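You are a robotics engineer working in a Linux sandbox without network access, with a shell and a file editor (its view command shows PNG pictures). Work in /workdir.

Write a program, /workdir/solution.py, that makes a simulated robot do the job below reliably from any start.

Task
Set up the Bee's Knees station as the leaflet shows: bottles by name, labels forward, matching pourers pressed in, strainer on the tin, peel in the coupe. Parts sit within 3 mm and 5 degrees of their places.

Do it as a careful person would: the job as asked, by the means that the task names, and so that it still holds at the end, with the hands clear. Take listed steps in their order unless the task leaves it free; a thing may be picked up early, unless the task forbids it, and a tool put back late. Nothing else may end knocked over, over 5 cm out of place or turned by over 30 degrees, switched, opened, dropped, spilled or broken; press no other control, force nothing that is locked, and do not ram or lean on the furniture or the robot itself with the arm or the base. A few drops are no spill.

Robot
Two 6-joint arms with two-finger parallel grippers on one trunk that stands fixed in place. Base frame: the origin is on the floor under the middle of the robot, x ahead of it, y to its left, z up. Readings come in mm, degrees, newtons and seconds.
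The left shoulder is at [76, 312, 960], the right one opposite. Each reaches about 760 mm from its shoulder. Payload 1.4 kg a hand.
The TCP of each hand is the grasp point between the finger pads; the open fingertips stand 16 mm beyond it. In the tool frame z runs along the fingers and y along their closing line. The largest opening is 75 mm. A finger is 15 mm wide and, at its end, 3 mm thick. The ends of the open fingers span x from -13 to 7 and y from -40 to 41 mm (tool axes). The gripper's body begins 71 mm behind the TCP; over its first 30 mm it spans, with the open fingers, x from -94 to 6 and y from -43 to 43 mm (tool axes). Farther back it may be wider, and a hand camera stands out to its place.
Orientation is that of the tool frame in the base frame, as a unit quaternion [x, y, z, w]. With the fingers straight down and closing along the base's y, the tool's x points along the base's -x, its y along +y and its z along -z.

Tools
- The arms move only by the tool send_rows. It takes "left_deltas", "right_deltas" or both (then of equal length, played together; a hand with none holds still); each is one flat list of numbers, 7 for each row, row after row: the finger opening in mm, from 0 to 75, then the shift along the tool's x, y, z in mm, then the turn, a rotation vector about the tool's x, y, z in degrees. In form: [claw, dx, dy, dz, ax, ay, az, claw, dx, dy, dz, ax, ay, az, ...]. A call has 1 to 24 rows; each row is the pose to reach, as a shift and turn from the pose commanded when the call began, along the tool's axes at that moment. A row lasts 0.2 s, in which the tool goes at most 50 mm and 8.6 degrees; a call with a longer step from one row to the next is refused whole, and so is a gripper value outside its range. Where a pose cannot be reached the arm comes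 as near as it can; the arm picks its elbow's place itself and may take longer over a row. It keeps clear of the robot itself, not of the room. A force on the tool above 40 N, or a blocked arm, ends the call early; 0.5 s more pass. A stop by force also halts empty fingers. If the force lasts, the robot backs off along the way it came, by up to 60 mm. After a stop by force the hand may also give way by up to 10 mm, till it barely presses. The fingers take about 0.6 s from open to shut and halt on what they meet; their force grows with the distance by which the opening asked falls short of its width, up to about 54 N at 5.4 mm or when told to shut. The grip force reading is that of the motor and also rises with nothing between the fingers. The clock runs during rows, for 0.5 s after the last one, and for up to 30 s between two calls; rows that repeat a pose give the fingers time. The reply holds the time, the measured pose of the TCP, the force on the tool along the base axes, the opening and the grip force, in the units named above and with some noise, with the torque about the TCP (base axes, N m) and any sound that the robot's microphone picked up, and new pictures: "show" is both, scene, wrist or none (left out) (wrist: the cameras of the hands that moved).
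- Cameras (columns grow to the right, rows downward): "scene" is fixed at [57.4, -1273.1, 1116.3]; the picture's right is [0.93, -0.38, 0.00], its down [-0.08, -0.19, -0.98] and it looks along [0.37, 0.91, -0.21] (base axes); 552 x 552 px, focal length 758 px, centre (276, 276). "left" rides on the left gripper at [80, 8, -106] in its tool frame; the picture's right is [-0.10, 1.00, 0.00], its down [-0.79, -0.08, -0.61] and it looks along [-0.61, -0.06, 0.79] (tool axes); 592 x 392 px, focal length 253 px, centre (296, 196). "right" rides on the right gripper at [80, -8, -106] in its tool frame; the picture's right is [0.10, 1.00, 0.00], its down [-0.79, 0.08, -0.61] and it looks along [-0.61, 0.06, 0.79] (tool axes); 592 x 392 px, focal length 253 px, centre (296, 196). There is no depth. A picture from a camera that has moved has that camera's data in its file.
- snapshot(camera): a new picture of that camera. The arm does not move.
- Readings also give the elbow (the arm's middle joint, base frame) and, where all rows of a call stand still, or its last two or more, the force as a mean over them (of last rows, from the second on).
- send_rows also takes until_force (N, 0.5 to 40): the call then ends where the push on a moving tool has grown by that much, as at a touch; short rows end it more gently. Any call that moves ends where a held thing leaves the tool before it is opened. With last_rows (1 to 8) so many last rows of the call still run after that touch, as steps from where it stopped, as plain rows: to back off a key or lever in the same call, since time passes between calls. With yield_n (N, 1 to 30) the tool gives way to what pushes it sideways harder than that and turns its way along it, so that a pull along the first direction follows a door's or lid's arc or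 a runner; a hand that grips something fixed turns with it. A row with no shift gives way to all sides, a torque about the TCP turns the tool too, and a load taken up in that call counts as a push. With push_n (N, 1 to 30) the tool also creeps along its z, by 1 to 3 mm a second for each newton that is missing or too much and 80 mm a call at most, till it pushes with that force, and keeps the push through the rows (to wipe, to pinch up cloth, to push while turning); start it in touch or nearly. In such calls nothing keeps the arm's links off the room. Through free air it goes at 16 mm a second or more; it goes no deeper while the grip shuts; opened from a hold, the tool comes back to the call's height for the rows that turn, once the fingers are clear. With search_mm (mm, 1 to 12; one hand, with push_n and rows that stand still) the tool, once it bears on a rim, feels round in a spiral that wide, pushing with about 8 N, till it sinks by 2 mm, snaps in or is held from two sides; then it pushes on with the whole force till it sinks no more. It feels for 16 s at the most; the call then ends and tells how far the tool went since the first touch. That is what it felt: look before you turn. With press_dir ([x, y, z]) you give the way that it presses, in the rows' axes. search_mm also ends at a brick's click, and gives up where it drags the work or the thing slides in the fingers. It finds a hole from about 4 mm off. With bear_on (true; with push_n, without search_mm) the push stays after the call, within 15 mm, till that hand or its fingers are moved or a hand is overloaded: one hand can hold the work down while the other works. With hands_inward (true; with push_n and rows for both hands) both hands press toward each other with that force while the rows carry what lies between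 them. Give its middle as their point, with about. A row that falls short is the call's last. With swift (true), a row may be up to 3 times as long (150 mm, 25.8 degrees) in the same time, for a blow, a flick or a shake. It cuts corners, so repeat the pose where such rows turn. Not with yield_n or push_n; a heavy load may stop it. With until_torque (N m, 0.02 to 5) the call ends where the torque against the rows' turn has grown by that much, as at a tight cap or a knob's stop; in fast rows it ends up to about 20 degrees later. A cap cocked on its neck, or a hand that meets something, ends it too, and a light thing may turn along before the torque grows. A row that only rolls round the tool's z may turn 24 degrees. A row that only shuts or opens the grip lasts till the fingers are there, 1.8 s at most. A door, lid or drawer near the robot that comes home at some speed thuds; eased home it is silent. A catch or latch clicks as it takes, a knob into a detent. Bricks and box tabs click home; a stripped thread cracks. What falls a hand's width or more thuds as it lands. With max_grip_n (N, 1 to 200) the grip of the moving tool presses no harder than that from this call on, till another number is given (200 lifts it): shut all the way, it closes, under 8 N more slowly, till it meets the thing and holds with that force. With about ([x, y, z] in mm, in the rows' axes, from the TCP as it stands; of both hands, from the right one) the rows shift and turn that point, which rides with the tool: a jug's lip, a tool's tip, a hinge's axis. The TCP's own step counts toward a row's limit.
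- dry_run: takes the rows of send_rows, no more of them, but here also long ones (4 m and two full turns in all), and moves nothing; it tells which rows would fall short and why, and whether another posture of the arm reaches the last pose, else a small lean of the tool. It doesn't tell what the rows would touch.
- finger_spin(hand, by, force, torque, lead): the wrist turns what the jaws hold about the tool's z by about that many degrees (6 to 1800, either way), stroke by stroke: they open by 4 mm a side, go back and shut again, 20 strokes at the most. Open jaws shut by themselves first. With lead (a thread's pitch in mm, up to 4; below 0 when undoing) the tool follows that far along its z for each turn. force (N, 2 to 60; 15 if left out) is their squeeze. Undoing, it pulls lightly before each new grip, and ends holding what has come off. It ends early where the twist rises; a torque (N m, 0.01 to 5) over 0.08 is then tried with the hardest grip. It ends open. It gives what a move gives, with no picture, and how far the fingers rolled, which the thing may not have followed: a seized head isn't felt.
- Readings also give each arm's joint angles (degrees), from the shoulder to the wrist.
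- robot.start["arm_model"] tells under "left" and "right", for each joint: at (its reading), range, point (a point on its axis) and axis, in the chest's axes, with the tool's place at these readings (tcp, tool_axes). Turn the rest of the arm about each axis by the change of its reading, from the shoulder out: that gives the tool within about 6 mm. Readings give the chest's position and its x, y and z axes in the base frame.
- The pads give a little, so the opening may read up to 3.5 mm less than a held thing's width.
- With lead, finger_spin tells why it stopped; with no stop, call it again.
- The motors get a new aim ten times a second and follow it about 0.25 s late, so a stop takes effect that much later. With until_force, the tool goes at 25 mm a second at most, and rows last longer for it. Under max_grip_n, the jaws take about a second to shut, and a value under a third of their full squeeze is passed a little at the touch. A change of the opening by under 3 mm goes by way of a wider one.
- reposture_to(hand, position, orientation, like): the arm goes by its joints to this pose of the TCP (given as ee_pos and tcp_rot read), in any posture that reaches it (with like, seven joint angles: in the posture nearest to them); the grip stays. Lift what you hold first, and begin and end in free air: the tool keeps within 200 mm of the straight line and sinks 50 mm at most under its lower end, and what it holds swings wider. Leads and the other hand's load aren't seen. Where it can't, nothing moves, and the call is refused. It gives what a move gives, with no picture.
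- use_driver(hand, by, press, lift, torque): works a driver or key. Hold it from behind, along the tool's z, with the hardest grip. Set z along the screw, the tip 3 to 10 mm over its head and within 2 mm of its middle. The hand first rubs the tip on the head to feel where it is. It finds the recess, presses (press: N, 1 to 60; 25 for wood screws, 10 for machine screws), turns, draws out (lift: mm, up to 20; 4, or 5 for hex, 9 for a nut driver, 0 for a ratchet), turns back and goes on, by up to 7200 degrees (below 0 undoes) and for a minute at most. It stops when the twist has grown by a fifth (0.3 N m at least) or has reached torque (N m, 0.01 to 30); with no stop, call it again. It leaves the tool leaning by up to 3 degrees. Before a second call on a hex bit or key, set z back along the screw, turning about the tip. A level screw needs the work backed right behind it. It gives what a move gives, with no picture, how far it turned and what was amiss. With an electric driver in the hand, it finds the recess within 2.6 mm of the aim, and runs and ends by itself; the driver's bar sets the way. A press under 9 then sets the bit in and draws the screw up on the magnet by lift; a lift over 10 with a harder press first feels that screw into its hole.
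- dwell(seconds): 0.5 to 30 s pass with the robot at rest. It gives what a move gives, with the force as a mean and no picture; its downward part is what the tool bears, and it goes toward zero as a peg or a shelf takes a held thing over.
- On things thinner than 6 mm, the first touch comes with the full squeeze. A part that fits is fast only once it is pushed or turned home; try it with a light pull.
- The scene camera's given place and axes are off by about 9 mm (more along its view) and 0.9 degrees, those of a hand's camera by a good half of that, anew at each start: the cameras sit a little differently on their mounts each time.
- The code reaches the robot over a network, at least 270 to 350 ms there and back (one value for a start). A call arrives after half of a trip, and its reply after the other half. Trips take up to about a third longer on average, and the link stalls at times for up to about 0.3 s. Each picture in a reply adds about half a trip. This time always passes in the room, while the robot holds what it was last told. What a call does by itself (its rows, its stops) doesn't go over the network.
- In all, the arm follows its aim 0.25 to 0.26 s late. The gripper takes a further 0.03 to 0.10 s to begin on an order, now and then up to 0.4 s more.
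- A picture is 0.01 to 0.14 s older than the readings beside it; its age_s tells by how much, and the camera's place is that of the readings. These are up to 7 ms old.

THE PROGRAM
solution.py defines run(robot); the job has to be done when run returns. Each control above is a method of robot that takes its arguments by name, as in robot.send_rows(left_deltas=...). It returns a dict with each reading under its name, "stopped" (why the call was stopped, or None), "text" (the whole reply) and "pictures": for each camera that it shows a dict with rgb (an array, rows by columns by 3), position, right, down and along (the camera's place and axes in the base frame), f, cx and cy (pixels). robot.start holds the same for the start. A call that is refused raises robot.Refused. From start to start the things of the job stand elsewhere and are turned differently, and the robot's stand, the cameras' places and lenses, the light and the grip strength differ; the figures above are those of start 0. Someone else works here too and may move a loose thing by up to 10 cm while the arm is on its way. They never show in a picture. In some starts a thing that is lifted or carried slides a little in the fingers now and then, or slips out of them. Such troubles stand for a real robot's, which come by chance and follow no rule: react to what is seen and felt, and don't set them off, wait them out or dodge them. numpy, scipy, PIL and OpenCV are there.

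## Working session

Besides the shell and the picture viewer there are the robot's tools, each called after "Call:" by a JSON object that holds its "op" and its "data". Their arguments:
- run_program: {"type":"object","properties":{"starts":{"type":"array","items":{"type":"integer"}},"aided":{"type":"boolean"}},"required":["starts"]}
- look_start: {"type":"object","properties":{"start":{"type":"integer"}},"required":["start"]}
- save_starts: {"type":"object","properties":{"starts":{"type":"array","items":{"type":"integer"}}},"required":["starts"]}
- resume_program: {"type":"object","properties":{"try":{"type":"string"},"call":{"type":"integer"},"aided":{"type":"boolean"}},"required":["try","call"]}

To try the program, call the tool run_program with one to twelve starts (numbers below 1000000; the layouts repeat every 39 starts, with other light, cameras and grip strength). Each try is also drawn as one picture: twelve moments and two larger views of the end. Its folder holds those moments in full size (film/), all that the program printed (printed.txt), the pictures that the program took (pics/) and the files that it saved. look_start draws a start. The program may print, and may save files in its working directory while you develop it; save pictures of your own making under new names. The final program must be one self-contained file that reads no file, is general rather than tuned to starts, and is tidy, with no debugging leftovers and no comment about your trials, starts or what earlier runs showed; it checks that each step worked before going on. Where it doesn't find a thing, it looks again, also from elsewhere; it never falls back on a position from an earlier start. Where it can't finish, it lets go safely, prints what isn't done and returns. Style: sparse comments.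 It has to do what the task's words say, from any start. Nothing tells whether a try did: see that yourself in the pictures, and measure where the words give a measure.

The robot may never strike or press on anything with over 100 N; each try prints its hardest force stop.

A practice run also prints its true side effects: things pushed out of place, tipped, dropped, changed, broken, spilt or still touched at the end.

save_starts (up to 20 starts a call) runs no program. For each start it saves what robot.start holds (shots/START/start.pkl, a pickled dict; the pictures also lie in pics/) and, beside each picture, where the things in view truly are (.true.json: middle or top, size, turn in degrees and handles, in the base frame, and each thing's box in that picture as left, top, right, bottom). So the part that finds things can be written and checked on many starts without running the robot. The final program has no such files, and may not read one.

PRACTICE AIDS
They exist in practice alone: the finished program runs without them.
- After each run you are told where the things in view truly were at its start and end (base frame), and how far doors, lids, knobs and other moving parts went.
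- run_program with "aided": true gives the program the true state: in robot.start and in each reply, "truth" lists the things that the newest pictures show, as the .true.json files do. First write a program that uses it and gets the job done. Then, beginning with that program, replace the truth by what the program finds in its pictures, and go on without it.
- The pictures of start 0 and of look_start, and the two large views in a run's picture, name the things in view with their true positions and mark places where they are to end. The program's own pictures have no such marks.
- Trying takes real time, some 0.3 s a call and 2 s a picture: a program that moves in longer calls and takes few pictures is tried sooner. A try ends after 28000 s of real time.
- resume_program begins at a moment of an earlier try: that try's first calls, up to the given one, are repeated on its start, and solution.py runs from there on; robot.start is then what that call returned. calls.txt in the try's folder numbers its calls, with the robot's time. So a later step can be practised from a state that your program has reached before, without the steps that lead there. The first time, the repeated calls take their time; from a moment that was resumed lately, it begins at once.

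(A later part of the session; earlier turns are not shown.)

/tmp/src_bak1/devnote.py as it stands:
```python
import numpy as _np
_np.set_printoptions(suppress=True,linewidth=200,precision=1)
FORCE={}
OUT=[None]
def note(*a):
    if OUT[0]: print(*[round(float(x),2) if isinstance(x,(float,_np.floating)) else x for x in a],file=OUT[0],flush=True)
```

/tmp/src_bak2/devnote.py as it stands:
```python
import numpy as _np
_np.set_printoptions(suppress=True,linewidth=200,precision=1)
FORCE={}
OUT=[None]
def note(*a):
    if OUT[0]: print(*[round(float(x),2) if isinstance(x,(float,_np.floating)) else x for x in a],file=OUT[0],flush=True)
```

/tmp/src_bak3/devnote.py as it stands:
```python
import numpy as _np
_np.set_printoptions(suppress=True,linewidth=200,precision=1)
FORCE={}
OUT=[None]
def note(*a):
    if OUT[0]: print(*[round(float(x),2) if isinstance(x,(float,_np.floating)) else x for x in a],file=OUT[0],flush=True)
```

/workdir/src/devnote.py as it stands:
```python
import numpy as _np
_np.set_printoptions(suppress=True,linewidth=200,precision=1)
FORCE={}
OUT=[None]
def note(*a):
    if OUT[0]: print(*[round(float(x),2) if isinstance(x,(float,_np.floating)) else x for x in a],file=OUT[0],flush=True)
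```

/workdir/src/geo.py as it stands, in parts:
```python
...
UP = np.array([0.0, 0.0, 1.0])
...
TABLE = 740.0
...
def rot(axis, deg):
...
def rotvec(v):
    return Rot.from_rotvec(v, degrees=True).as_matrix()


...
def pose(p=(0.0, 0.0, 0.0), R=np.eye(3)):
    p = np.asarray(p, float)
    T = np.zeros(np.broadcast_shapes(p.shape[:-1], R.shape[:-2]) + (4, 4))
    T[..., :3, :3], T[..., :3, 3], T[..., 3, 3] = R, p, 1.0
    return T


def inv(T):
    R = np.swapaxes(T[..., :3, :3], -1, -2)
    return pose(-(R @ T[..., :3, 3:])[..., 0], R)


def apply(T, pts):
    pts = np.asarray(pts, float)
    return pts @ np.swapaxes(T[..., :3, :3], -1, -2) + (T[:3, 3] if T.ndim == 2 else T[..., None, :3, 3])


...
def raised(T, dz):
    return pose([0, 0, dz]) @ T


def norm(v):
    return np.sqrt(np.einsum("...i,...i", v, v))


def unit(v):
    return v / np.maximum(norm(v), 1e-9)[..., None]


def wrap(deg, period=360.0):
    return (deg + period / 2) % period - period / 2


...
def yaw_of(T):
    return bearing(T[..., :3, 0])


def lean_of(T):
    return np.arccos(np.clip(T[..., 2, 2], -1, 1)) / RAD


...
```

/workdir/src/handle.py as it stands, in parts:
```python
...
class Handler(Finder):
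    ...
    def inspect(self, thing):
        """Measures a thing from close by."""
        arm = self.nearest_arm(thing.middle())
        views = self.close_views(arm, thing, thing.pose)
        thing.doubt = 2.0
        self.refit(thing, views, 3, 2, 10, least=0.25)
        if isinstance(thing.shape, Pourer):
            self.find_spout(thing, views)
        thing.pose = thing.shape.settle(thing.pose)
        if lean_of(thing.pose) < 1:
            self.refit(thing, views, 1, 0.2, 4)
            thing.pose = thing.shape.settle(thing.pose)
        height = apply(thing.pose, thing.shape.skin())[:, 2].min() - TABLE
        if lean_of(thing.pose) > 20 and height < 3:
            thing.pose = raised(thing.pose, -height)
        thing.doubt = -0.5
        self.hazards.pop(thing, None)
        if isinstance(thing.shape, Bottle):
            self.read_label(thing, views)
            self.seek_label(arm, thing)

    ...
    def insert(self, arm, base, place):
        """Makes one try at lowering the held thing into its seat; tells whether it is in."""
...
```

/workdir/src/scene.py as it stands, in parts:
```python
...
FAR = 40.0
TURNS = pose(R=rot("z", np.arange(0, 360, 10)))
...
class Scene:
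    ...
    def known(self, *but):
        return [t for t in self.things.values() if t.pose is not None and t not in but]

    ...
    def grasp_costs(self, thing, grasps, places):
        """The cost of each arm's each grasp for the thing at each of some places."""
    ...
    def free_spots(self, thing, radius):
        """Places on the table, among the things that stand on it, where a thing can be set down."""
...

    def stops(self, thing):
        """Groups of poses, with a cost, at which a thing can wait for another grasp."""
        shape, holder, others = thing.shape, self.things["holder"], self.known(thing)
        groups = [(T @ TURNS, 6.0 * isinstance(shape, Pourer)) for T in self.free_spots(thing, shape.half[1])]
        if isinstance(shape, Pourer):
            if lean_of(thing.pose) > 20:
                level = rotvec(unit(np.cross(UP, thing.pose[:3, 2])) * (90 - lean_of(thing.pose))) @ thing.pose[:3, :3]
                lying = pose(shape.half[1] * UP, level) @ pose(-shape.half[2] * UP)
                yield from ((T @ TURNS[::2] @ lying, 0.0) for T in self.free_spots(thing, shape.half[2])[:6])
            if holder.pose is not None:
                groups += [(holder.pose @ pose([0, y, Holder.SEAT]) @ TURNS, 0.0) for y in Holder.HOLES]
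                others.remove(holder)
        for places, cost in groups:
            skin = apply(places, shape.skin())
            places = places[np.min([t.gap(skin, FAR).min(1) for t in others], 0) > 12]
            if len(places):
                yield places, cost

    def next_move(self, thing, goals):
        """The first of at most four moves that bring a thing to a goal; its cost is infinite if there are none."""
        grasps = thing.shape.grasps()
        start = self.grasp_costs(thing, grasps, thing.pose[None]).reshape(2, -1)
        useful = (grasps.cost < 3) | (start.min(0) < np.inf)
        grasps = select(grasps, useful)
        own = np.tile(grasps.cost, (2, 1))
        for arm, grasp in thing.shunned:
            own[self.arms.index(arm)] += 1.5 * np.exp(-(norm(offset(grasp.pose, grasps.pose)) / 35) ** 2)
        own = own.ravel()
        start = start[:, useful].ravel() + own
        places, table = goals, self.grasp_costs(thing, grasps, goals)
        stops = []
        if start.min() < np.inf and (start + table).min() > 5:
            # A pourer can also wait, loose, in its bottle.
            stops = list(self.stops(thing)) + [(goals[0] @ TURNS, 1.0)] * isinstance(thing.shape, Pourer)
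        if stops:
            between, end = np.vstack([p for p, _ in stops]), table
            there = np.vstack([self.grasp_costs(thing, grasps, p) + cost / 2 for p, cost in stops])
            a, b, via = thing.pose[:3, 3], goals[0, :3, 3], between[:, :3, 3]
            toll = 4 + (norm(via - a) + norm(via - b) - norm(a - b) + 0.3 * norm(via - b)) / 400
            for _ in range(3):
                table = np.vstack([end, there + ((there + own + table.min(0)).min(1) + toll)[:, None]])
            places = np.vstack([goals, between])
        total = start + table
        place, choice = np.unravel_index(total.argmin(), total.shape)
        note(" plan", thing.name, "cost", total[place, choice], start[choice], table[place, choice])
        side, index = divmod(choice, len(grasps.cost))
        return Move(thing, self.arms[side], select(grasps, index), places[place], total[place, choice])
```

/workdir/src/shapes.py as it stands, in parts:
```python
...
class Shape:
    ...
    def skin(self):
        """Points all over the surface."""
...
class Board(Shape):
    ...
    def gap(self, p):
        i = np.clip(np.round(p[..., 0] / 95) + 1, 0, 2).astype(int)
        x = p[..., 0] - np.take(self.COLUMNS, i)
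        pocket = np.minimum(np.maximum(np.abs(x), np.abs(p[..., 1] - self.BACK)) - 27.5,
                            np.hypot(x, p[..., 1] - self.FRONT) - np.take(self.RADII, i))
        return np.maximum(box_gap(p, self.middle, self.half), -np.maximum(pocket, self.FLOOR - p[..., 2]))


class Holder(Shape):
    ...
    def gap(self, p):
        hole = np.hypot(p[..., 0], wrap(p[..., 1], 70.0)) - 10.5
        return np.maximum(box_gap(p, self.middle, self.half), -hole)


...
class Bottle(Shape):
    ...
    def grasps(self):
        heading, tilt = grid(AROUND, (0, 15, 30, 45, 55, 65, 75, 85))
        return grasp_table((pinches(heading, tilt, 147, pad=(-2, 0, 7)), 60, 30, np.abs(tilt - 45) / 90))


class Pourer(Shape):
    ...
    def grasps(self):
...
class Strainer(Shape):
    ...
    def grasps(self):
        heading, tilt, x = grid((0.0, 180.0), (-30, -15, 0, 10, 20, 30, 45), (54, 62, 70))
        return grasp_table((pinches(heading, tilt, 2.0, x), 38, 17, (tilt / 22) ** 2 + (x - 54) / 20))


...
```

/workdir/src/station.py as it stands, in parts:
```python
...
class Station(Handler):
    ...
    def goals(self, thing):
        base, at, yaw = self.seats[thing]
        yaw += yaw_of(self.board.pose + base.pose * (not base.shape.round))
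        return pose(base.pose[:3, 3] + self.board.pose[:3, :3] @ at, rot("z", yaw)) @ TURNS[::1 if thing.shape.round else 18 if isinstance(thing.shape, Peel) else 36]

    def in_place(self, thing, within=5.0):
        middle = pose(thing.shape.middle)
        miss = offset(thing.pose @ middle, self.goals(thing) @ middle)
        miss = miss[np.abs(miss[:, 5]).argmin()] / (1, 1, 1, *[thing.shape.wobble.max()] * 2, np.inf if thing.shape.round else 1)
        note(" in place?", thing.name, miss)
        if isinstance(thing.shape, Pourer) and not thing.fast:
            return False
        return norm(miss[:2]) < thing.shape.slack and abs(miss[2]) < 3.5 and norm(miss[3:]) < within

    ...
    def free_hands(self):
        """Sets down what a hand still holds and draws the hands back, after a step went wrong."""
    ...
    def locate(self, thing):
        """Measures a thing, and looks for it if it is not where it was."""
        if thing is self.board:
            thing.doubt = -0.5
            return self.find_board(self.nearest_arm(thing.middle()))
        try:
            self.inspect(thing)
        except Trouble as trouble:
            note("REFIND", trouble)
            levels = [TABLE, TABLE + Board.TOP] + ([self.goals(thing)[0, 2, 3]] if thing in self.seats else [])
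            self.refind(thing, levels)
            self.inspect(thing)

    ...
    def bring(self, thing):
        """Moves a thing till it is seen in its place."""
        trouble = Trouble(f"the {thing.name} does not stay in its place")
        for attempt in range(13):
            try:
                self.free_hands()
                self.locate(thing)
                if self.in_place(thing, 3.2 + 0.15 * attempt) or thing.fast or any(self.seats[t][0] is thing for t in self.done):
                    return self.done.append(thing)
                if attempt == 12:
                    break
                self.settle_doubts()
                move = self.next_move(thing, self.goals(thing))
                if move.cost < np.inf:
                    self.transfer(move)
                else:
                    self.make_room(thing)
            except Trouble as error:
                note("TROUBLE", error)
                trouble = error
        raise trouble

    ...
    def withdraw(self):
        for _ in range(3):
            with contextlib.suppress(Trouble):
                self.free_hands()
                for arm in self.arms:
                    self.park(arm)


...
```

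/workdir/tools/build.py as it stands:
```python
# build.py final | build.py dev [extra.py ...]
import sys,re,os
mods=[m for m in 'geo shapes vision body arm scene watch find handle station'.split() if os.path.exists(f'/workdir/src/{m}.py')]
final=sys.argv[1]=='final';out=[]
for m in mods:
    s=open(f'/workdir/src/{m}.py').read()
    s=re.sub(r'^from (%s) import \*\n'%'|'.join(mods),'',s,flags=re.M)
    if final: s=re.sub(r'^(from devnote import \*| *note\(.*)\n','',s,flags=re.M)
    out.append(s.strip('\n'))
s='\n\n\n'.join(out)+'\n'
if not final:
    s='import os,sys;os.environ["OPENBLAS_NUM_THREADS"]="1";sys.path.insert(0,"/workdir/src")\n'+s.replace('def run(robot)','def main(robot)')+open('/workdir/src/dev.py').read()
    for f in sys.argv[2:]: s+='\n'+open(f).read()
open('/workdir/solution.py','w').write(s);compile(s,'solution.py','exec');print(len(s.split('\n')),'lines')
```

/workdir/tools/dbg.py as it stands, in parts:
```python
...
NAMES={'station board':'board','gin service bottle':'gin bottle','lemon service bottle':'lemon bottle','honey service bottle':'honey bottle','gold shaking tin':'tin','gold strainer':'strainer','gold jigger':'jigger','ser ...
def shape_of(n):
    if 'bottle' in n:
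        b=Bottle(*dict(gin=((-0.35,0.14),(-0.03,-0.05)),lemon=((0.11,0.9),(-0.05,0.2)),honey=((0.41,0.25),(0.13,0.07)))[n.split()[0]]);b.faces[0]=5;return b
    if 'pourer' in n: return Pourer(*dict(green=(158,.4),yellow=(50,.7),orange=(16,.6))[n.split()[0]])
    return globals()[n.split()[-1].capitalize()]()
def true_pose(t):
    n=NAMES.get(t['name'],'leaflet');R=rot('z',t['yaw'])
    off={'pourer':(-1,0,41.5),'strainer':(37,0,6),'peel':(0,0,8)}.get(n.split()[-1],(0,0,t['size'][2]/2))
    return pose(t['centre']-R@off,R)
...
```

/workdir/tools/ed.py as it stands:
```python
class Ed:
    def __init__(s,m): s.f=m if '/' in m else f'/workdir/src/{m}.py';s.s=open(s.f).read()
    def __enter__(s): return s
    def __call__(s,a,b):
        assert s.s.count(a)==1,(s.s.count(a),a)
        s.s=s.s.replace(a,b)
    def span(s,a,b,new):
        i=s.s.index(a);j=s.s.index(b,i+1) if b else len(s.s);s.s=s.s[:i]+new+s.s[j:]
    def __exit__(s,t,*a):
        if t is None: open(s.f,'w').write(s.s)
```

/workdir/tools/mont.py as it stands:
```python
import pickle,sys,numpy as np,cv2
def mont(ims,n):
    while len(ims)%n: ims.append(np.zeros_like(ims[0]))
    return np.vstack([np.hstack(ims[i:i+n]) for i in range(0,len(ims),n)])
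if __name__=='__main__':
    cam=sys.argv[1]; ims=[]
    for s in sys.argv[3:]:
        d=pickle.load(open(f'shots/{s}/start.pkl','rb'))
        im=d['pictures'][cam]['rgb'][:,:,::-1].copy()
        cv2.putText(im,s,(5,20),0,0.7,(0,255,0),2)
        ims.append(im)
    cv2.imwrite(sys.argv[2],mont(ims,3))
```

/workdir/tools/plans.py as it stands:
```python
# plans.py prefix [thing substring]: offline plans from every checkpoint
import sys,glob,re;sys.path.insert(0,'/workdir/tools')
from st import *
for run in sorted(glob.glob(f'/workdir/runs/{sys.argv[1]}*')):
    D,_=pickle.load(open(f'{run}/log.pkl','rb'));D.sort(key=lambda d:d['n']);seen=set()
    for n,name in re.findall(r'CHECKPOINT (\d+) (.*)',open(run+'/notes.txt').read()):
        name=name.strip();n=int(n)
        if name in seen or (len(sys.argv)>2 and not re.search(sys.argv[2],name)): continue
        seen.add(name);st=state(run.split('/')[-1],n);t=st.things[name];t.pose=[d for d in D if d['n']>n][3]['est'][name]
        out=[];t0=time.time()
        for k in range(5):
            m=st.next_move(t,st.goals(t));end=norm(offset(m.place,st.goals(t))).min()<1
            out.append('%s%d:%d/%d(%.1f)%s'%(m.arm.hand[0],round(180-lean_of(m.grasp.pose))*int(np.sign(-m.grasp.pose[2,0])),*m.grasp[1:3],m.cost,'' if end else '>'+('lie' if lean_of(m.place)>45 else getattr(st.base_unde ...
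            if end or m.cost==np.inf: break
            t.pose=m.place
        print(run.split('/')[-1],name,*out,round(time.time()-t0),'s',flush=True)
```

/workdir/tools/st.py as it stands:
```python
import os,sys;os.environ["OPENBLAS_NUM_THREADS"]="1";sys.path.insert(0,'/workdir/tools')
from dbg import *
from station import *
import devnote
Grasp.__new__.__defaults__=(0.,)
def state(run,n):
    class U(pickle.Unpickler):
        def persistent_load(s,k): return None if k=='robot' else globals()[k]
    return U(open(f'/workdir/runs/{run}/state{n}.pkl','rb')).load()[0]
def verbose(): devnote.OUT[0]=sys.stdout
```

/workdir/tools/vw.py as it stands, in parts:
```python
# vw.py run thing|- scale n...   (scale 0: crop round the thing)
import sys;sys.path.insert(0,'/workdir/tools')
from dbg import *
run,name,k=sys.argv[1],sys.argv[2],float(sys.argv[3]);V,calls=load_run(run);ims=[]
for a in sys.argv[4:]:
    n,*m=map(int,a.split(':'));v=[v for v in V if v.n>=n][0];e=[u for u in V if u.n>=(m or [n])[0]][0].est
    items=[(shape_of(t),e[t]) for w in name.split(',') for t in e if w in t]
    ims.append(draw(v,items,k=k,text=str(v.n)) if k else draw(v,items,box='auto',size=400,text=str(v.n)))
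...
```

```bash
cd /workdir && python tools/why.py strainer 031_start15:888 031_start31:746 | cut -c1-200; grep -n "MOVE strainer\|plan strainer\|MOVE" runs/031_start15/notes.txt runs/031_start31/notes.txt | grep -i strainer | sed 's/  */ /g' | cut -c1-150; python tools/vw.py 031_start31 'strainer' 1 $(ls runs/031_start31/view7[4-6]?.png | sed 's/.*view//; s/.png//' | tail -n +2 | head -4)
```

```text
031_start15:888 in leaflet [[316.0, -218.0, -5.0], [316.0, -219.0, 20.0], [316.0, -206.0, 77.0]] holder [-92.   6.  25.]
   r 38.0 17.0 tilt 45 z [ 0.71 -0.   -0.7 ] gap 11.7 stage 0 floor sphere 0 room [24. 24. 20. 22. 23. 24.]
   r 38.0 17.0 tilt 45 z [ 0.71 -0.   -0.7 ] gap 11.7 stage 0 floor sphere 0 room [22. 22. 18. 20. 21. 22.]
   r 38.0 17.0 tilt 30 z [ 0.5  -0.   -0.86] gap 11.6 stage 0 floor sphere 0 room [38. 38. 38. 38. 38. 37.]
   r 38.0 17.0 tilt 45 z [ 0.71 -0.   -0.7 ] gap 11.6 stage 0 floor sphere 0 room [20. 20. 16. 18. 19. 21.]
031_start31:746 in leaflet [[308.0, -203.0, -4.0], [308.0, -203.0, 21.0], [309.0, -190.0, 78.0]] holder [-98. -45.  25.]
   r 38.0 17.0 tilt 45 z [ 0.71 -0.03 -0.71] gap 11.7 stage 0 floor sphere 1 room [15. 15. 11. 13. 14. 16.]
   r 38.0 17.0 tilt 45 z [ 0.71 -0.03 -0.71] gap 11.7 stage 0 floor sphere 1 room [13. 13. 10. 11. 12. 14.]
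   r 38.0 17.0 tilt 45 z [ 0.71 -0.03 -0.71] gap 11.7 stage 0 floor sphere 1 room [11. 11.  8.  9. 10. 12.]
   r 38.0 17.0 tilt 30 z [ 0.5  -0.02 -0.87] gap 11.7 stage 0 floor sphere 1 room [30. 30. 30. 29. 30. 31.]
runs/031_start15/notes.txt:921: plan strainer cost 19.27 2.22 17.05
runs/031_start15/notes.txt:922:MOVE strainer right [67.7 0. 20.6] 165.0 to [ 591.9 -334.8 740. ] -70.0
runs/031_start15/notes.txt:967: plan strainer cost 10.04 1.83 8.21
runs/031_start15/notes.txt:968:MOVE strainer right [51.5 0. 21.5] 150.0 to [ 591.9 -354.8 740. ] -10.0
runs/031_start15/notes.txt:1029: plan strainer cost 4.5 3.44 1.06
runs/031_start15/notes.txt:1030:MOVE strainer right [49.6 0. 20.7] 135.0 to [466.5 106.2 858.9] 77.63
runs/031_start31/notes.txt:700: plan strainer cost 11.32 1.46 9.86
runs/031_start31/notes.txt:701:MOVE strainer right [53.7 0. 20.6] 165.0 to [ 604.8 -308.6 740. ] -70.0
runs/031_start31/notes.txt:743: plan strainer cost 2.31 1.76 0.55
runs/031_start31/notes.txt:744:MOVE strainer right [49.6 0. 20.7] 135.0 to [418.3 84.1 859.3] 88.95
runs/031_start31/notes.txt:858: plan strainer cost inf inf 0.58
runs/031_start31/notes.txt:859: plan strainer cost inf inf 0.58
runs/031_start31/notes.txt:860: plan strainer cost inf inf 0.58
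runs/031_start31/notes.txt:861: plan strainer cost inf inf 0.58
runs/031_start31/notes.txt:882: plan strainer cost 3.58 3.35 0.23
runs/031_start31/notes.txt:883:MOVE strainer right [63.6 0. 20.7] 135.0 to [418.3 84.1 859.3] 88.95
```

View /workdir/v/a.png

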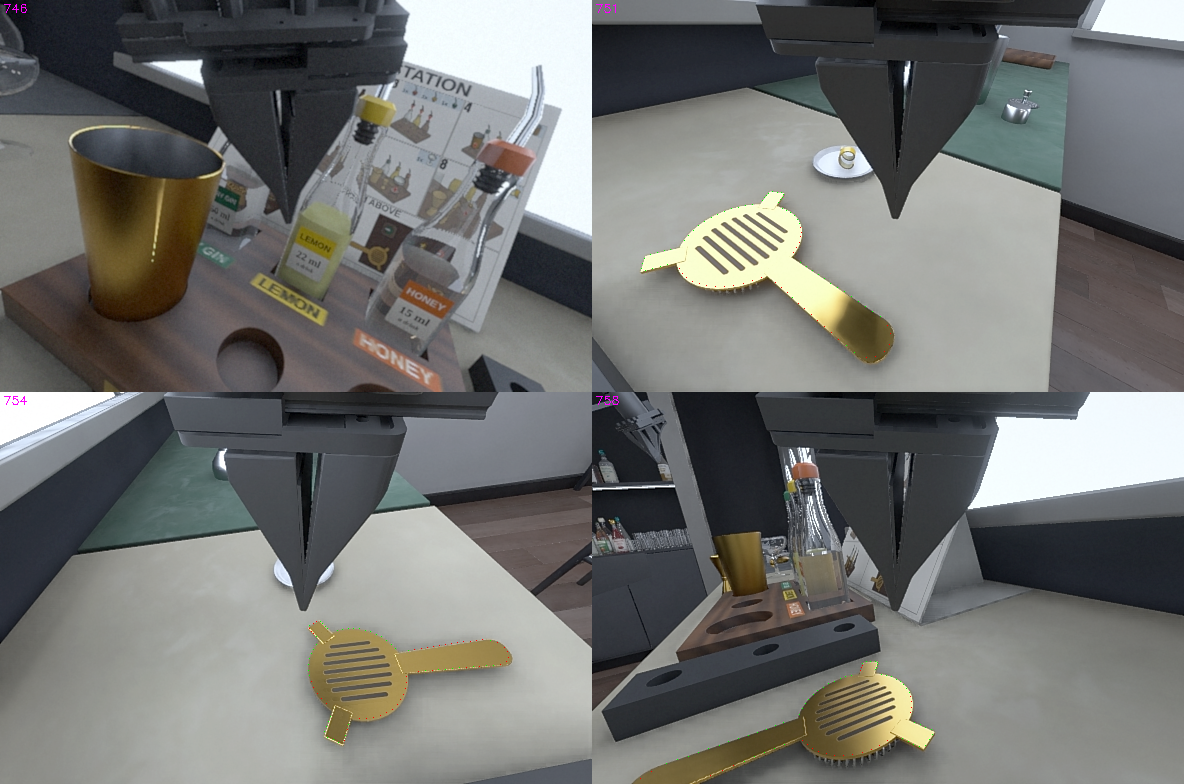

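```bash
cd /workdir && cat > /tmp/e.py <<'EOF'
import sys;sys.path.insert(0,'/workdir/tools')
from ed import Ed
with Ed('handle') as e:
    e("        if lean_of(thing.pose) > 20 and height < 3:\n","        if height < 2:\n")
with Ed('station') as e:
    e("            except Trouble as error:\n","            except (Trouble, ValueError) as error:\n")
    e('''    except Trouble as trouble:
        print(f"Stopped: {trouble}.")''','''    except (Trouble, ValueError) as trouble:
        note("STOPPED", repr(trouble))
        print(f"Stopped: {trouble}.")''')
    e('''            with contextlib.suppress(Trouble):
                self.free_hands()''','''            with contextlib.suppress(Trouble, ValueError):
                self.free_hands()''')
with Ed('/workdir/tools/plans.py') as e:
    e("        out=[];","        h=apply(t.pose,t.shape.skin())[:,2].min()-TABLE;t.pose=raised(t.pose,-h*(h<2))\n        out=[];")
EOF
python /tmp/e.py; python tools/plans.py 031_start[13][15] 'strainer'; python tools/build.py dev
```

```text
031_start15 strainer l-30:38/17(inf) 1 s
031_start31 strainer l-30:38/17(inf) 0 s
2229 lines
```

```bash
cd /workdir && cat > /tmp/c.py <<'EOF'
import sys;sys.path.insert(0,'/workdir/tools')
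from st import *
np.set_printoptions(precision=1,suppress=True,linewidth=200)
for run,n in (('031_start15',888),('031_start31',746)):
    D,_=pickle.load(open(f'/workdir/runs/{run}/log.pkl','rb'));D.sort(key=lambda d:d['n'])
    st=state(run,n);t=st.things['strainer'];t.pose=[d for d in D if d['n']>n][3]['est']['strainer'];print(t.pose[:3,3],yaw_of(t.pose))
    h=apply(t.pose,t.shape.skin())[:,2].min()-TABLE;t.pose=raised(t.pose,-h*(h<2))
    g=t.shape.grasps()
    print(st.grasp_costs(t,g,t.pose[None]).reshape(2,2,7,3)[1].reshape(2,-1))
    print(st.grasp_costs(t,g,st.goals(t)).reshape(4,-1))
    for p,c in st.stops(t): print(p[0,:3,3],len(p),np.isfinite(st.grasp_costs(t,g,p)).reshape(len(p),2,2,7,3).any((0,4)).reshape(4,7).astype(int).tolist())
EOF
python /tmp/c.py
```

```text
[ 518.8 -317.1  741.1] 179.90625374226076
[[inf inf inf inf inf inf inf inf inf inf inf inf inf inf inf inf inf inf inf inf inf]
 [inf inf inf inf inf 2.3 1.3 1.3 1.3 1.2 1.2 1.2 1.2 1.2 1.2 1.2 1.2 1.2 1.2 1.2 1.2]]
[[1.1 0.6 0.6 1.  0.5 0.4 1.  0.6 0.4 1.2 0.7 0.5 inf inf inf inf inf inf inf inf inf]
 [inf inf inf inf inf inf 1.4 0.9 0.6 1.1 0.7 0.5 0.9 0.6 0.5 1.  0.6 0.6 inf inf inf]
 [inf inf inf inf inf inf inf inf inf inf inf inf inf inf inf inf inf inf 2.4 2.5 inf]
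 [inf inf inf inf inf inf inf inf inf inf inf inf inf inf inf inf inf inf inf inf inf]]
[571.9 285.2 740. ] 33 [[1, 1, 1, 1, 1, 1, 1], [1, 1, 1, 1, 1, 1, 1], [0, 0, 0, 0, 0, 0, 0], [0, 0, 0, 0, 0, 0, 0]]
[531.9 345.2 740. ] 33 [[1, 1, 1, 1, 1, 1, 1], [1, 1, 1, 1, 1, 1, 1], [0, 0, 0, 0, 0, 0, 0], [0, 0, 0, 0, 0, 0, 0]]
[ 591.9 -334.8  740. ] 23 [[0, 0, 0, 0, 0, 0, 0], [0, 0, 0, 0, 0, 0, 0], [1, 1, 1, 1, 0, 1, 1], [1, 1, 1, 1, 1, 1, 1]]
[531.9 225.2 740. ] 16 [[1, 1, 1, 1, 1, 1, 1], [0, 1, 1, 1, 1, 1, 1], [0, 0, 0, 0, 0, 0, 0], [0, 0, 0, 0, 0, 0, 0]]
[651.9 285.2 740. ] 28 [[1, 1, 0, 0, 0, 0, 1], [0, 0, 0, 1, 1, 1, 1], [0, 0, 0, 0, 0, 0, 0], [0, 0, 0, 0, 0, 0, 0]]
[ 488.  -312.1  740.7] 177.0367570723037
[[inf inf inf inf inf inf inf inf inf inf inf inf inf inf inf inf inf inf inf inf inf]
 [inf inf inf 1.5 1.4 1.4 1.3 1.3 1.3 1.2 1.2 1.2 1.2 1.2 1.2 1.2 1.2 1.2 1.3 1.4 1.6]]
[[0.8 0.3 0.1 0.8 0.3 0.1 1.1 0.6 0.3 2.3 1.4 1.  inf inf inf inf inf inf inf inf inf]
 [inf inf inf inf inf inf 1.1 0.6 0.3 0.8 0.3 0.2 0.6 0.3 0.1 0.6 0.2 0.1 0.6 0.2 0.1]
 [inf inf inf inf inf inf inf inf inf inf inf inf inf inf inf inf inf inf 1.  0.6 0.6]
 [inf inf inf inf inf inf inf inf inf inf inf inf inf inf inf inf inf inf inf inf inf]]
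[504.8 251.4 740. ] 25 [[0, 0, 0, 1, 1, 1, 1], [1, 1, 1, 1, 1, 0, 0], [0, 0, 0, 0, 0, 0, 0], [0, 0, 0, 0, 0, 0, 0]]
[ 604.8 -308.6  740. ] 26 [[0, 0, 0, 0, 0, 0, 0], [0, 0, 0, 0, 0, 0, 0], [1, 1, 1, 1, 0, 1, 1], [0, 1, 1, 1, 1, 1, 1]]
[584.8 291.4 740. ] 28 [[0, 1, 1, 1, 0, 1, 1], [1, 1, 1, 1, 1, 1, 1], [0, 0, 0, 0, 0, 0, 0], [0, 0, 0, 0, 0, 0, 0]]
[ 464.8 -328.6  740. ] 21 [[0, 0, 0, 0, 0, 0, 0], [0, 0, 0, 0, 0, 0, 0], [1, 1, 1, 1, 1, 1, 1], [1, 1, 1, 1, 1, 1, 1]]
```

```bash
cd /workdir && cat > /tmp/e.py <<'EOF'
import sys;sys.path.insert(0,'/workdir/tools')
from ed import Ed
with Ed('shapes') as e:
    e("(tilt / 22) ** 2","(tilt / 19) ** 2")
with Ed('scene') as e:
    e.span("    def stops(self","    def next_move",'''    def fitting(self, thing, places, base=None):
        skin = apply(places, thing.shape.skin())
        return places[np.min([t.gap(skin, FAR).min(1) for t in self.known(thing, base)], 0) > 12]

    def stops(self, thing, seats=()):
        """Groups of poses, with a cost, at which a thing can wait for another grasp."""
        shape, holder, groups = thing.shape, self.things["holder"], []
        seats = [(T, None, 6.0 * isinstance(shape, Pourer)) for T in self.free_spots(thing, shape.half[1])] + list(seats)
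        if isinstance(shape, Pourer):
            seats += [(holder.pose @ pose([0, y, Holder.SEAT]), holder, 0.0) for y in Holder.HOLES]
            if lean_of(thing.pose) > 20:
                level = rotvec(unit(np.cross(UP, thing.pose[:3, 2])) * (90 - lean_of(thing.pose))) @ thing.pose[:3, :3]
                lying = pose(shape.half[1] * UP, level) @ pose(-shape.half[2] * UP)
                groups = [(T @ TURNS[::2] @ lying, 0.0) for T in self.free_spots(thing, shape.half[2])[:6]]
        groups += [(self.fitting(thing, T @ TURNS, base), cost) for T, base, cost in seats]
        return [(places, cost) for places, cost in groups if len(places)]

''')
    e.span("        stops = []\n","        if stops:","        stops = self.stops(thing) if start.min() < np.inf and (start + table).min() > 5 else []\n")
    e("(grasps.cost < 3)","(grasps.cost < 3.5)")
with Ed('station') as e:
    e('''    def in_place(self''','''    def stops(self, thing):
        """A pourer or the strainer can also wait in its own seat, turned any way."""
        base = self.seats[thing][0]
        ready = isinstance(thing.shape, (Pourer, Strainer)) and base in self.done
        return super().stops(thing, [(self.goals(thing)[0], base, 0.0)] * ready)

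    def in_place(self''')
EOF
python /tmp/e.py; python tools/plans.py 031 'strainer|orange'; python tools/build.py dev
```

```text
031_start10 orange pourer r90:50/29(9.3)>honey r40:50/29(1.3) 4 s
031_start10 strainer r10:38/17(7.4)>tin l0:38/17(1.2) 1 s
031_start14 orange pourer r50:50/29(6.4)>honey r40:50/29(1.3) 3 s
031_start15 orange pourer r90:38/29(14.7)>honey r70:50/29(1.9) 4 s
031_start15 strainer r20:38/17(9.2)>tin l0:38/17(1.3) 1 s
031_start19 orange pourer r100:38/29(18.1)>lie r80:50/29(8.0)>honey r50:50/29(1.4) 7 s
031_start19 strainer r45:38/17(8.5) 1 s
031_start21 orange pourer r40:50/29(1.6) 0 s
031_start21 strainer r10:38/17(7.6)>tin l0:38/17(1.3) 1 s
031_start22 orange pourer r130:50/29(19.9)>lie l90:50/29(10.2)>honey r40:50/29(1.8) 10 s
031_start22 strainer r10:38/17(7.5)>tin l0:38/17(1.2) 1 s
031_start25 orange pourer r40:50/29(6.3)>honey r50:50/29(1.4) 2 s
031_start25 strainer r10:38/17(7.9)>tin l0:38/17(1.1) 1 s
031_start26 orange pourer r70:50/29(8.3)>honey r40:50/29(1.3) 8 s
031_start26 strainer r0:38/17(7.4)>tin l0:38/17(1.2) 1 s
031_start30 orange pourer r120:38/29(19.3)>lie l70:50/29(7.4)>honey r40:50/29(1.4) 13 s
031_start31 orange pourer r90:50/29(7.8)>honey r50:50/29(1.4) 4 s
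031_start31 strainer r10:38/17(8.2)>tin l0:38/17(1.3) 1 s
2231 lines
```

```bash
cd /workdir && cat > tools/bias.py <<'EOF'
# bias.py prefix...: true final offsets in the board's frame, per thing
import sys,glob;sys.path.insert(0,'/workdir/tools')
from dbg import *
np.set_printoptions(precision=1,suppress=True,linewidth=200)
G={'strainer':(-95,-50,120,180),'peel':(95,-50,81,0)}
for x,b,p,t in zip(Board.COLUMNS,('gin','lemon','honey'),('green','yellow','orange'),('tin','jigger','coupe')):
    G[b+' bottle']=x,56,10,0;G[p+' pourer']=x,56,162,0;G[t]=x,-50,10,0
E={n:[] for n in G}
for run in sorted(r for p in sys.argv[1:] for r in glob.glob(f'/workdir/runs/{p}*')):
    try: D,calls=pickle.load(open(run+'/log.pkl','rb'))
    except Exception: continue
    tr={}
    for c in calls:
        for t in c[3].get('truth') or []: tr[NAMES.get(t['name'])]=t
    if 'board' not in tr: continue
    B=true_pose(tr['board']);y=tr['board']['yaw']
    for n,g in G.items():
        s=shape_of(n);d=apply(inv(B),apply(true_pose(tr[n]),s.middle))-apply(pose(g[:3],rot('z',g[3])),s.middle);a=0 if s.round else wrap(tr[n]['yaw']-y-g[3],180 if n=='peel' else 360)
        if norm(d)<12 and abs(a)<20: E[n].append(np.r_[d,a])
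for n,e in E.items(): print(n,len(e),'mean',np.mean(e,0),'sd',np.std(e,0),'max',norm(np.array(e)[:,:3]).max().round(1))
print(tr['strainer'])
EOF
python tools/bias.py 029 031; grep -n "def true_pose" -A8 tools/dbg.py
```

```text
strainer 10 mean [-1.4  0.6 -1.  -0.1] sd [1.4 1.1 0.  0.5] max 4.4
peel 8 mean [-0.6 -0.3 -0.1 -0.6] sd [1.2 1.8 0.3 1.7] max 4.4
gin bottle 20 mean [ 0.4  0.4 -1.  -0.1] sd [0.8 0.9 0.  0.9] max 2.8
green pourer 20 mean [ 0.4  0.4 -0.5 -0.6] sd [0.8 0.9 0.  1.9] max 2.6
tin 10 mean [-0.5  0.2 -1.   0. ] sd [1. 1. 0. 0.] max 2.3
lemon bottle 20 mean [ 0.  -0.2 -1.  -0.3] sd [0.7 0.9 0.  0.8] max 2.1
yellow pourer 20 mean [ 0.1 -0.2 -0.5 -0.8] sd [0.7 0.8 0.2 4.5] max 1.5
jigger 9 mean [ 0.2  0.  -1.5  0. ] sd [0.7 0.8 0.  0. ] max 2.1
honey bottle 20 mean [ 0.  -0.2 -1.  -0.1] sd [0.7 0.9 0.  0.7] max 3.1
orange pourer 11 mean [ 0.3 -0.1 -0.5  0.4] sd [0.5 0.7 0.  0.9] max 1.7
coupe 9 mean [-0.2 -0.2 -1.   0. ] sd [0.5 0.9 0.  0. ] max 2.5
{'name': 'gold strainer', 'centre': [410.0, 126.0, 865.0], 'size': [145.0, 93.0, 12.0], 'yaw': 90.0, 'tilt': 0, 'foot_top_z': [859.0, 871.0]}
37:def true_pose(t):
38-    n=NAMES.get(t['name'],'leaflet');R=rot('z',t['yaw'])
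39-    off={'pourer':(-1,0,41.5),'strainer':(37,0,6),'peel':(0,0,8)}.get(n.split()[-1],(0,0,t['size'][2]/2))
40-    return pose(t['centre']-R@off,R)
41-def load_views(run):
42-    V,tr=pickle.load(open(f'v/views_{run}.pkl','rb'))
43-    for v in V: v.image=cv2.GaussianBlur(v.rgb.astype(np.float32),(0,0),.6)
44-    th={}
45-    for t in tr:
```

```bash
cd /workdir && cat > /tmp/e.py <<'EOF'
import sys;sys.path.insert(0,'/workdir/tools')
from ed import Ed
with Ed('shapes') as e:
    e("0.5, 3.5, np.ones(2)","0.5, 5.5, np.ones(2)")
    e("18.0, 10.0, 2.5","18.0, 10.0, 3.0")
    e("0.9, 2.5, np.array","0.9, 3.3, np.array")
with Ed('station') as e:
    e("def in_place(self, thing, within=5.0):\n",'def in_place(self, thing, share=1.0):\n        """Tells whether a thing is within that share of its tolerance."""\n')
    e("norm(miss[:2]) < thing.shape.slack and abs(miss[2]) < 3.5 and norm(miss[3:]) < within","norm(miss[:2]) < share * thing.shape.slack and abs(miss[2]) < 3.5 and norm(miss[3:]) < share * 5")
    e("3.2 + 0.15 * attempt","0.6 + 0.035 * attempt")
with Ed('/workdir/tools/dbg.py') as e:
    e("'strainer':(37,0,6)","'strainer':(37.5,0,6)")
with Ed('/workdir/tools/ev.py') as e:
    e("s.middle);a=0","s.middle)+UP;a=0")
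    e("'CRASH','SET","'CRASH','STOPPED','SET")
EOF
python /tmp/e.py; python tools/build.py dev; df -h /workdir | tail -1
```

```text
2232 lines
/dev/vda        252G  5.8G   76G   8% /
```

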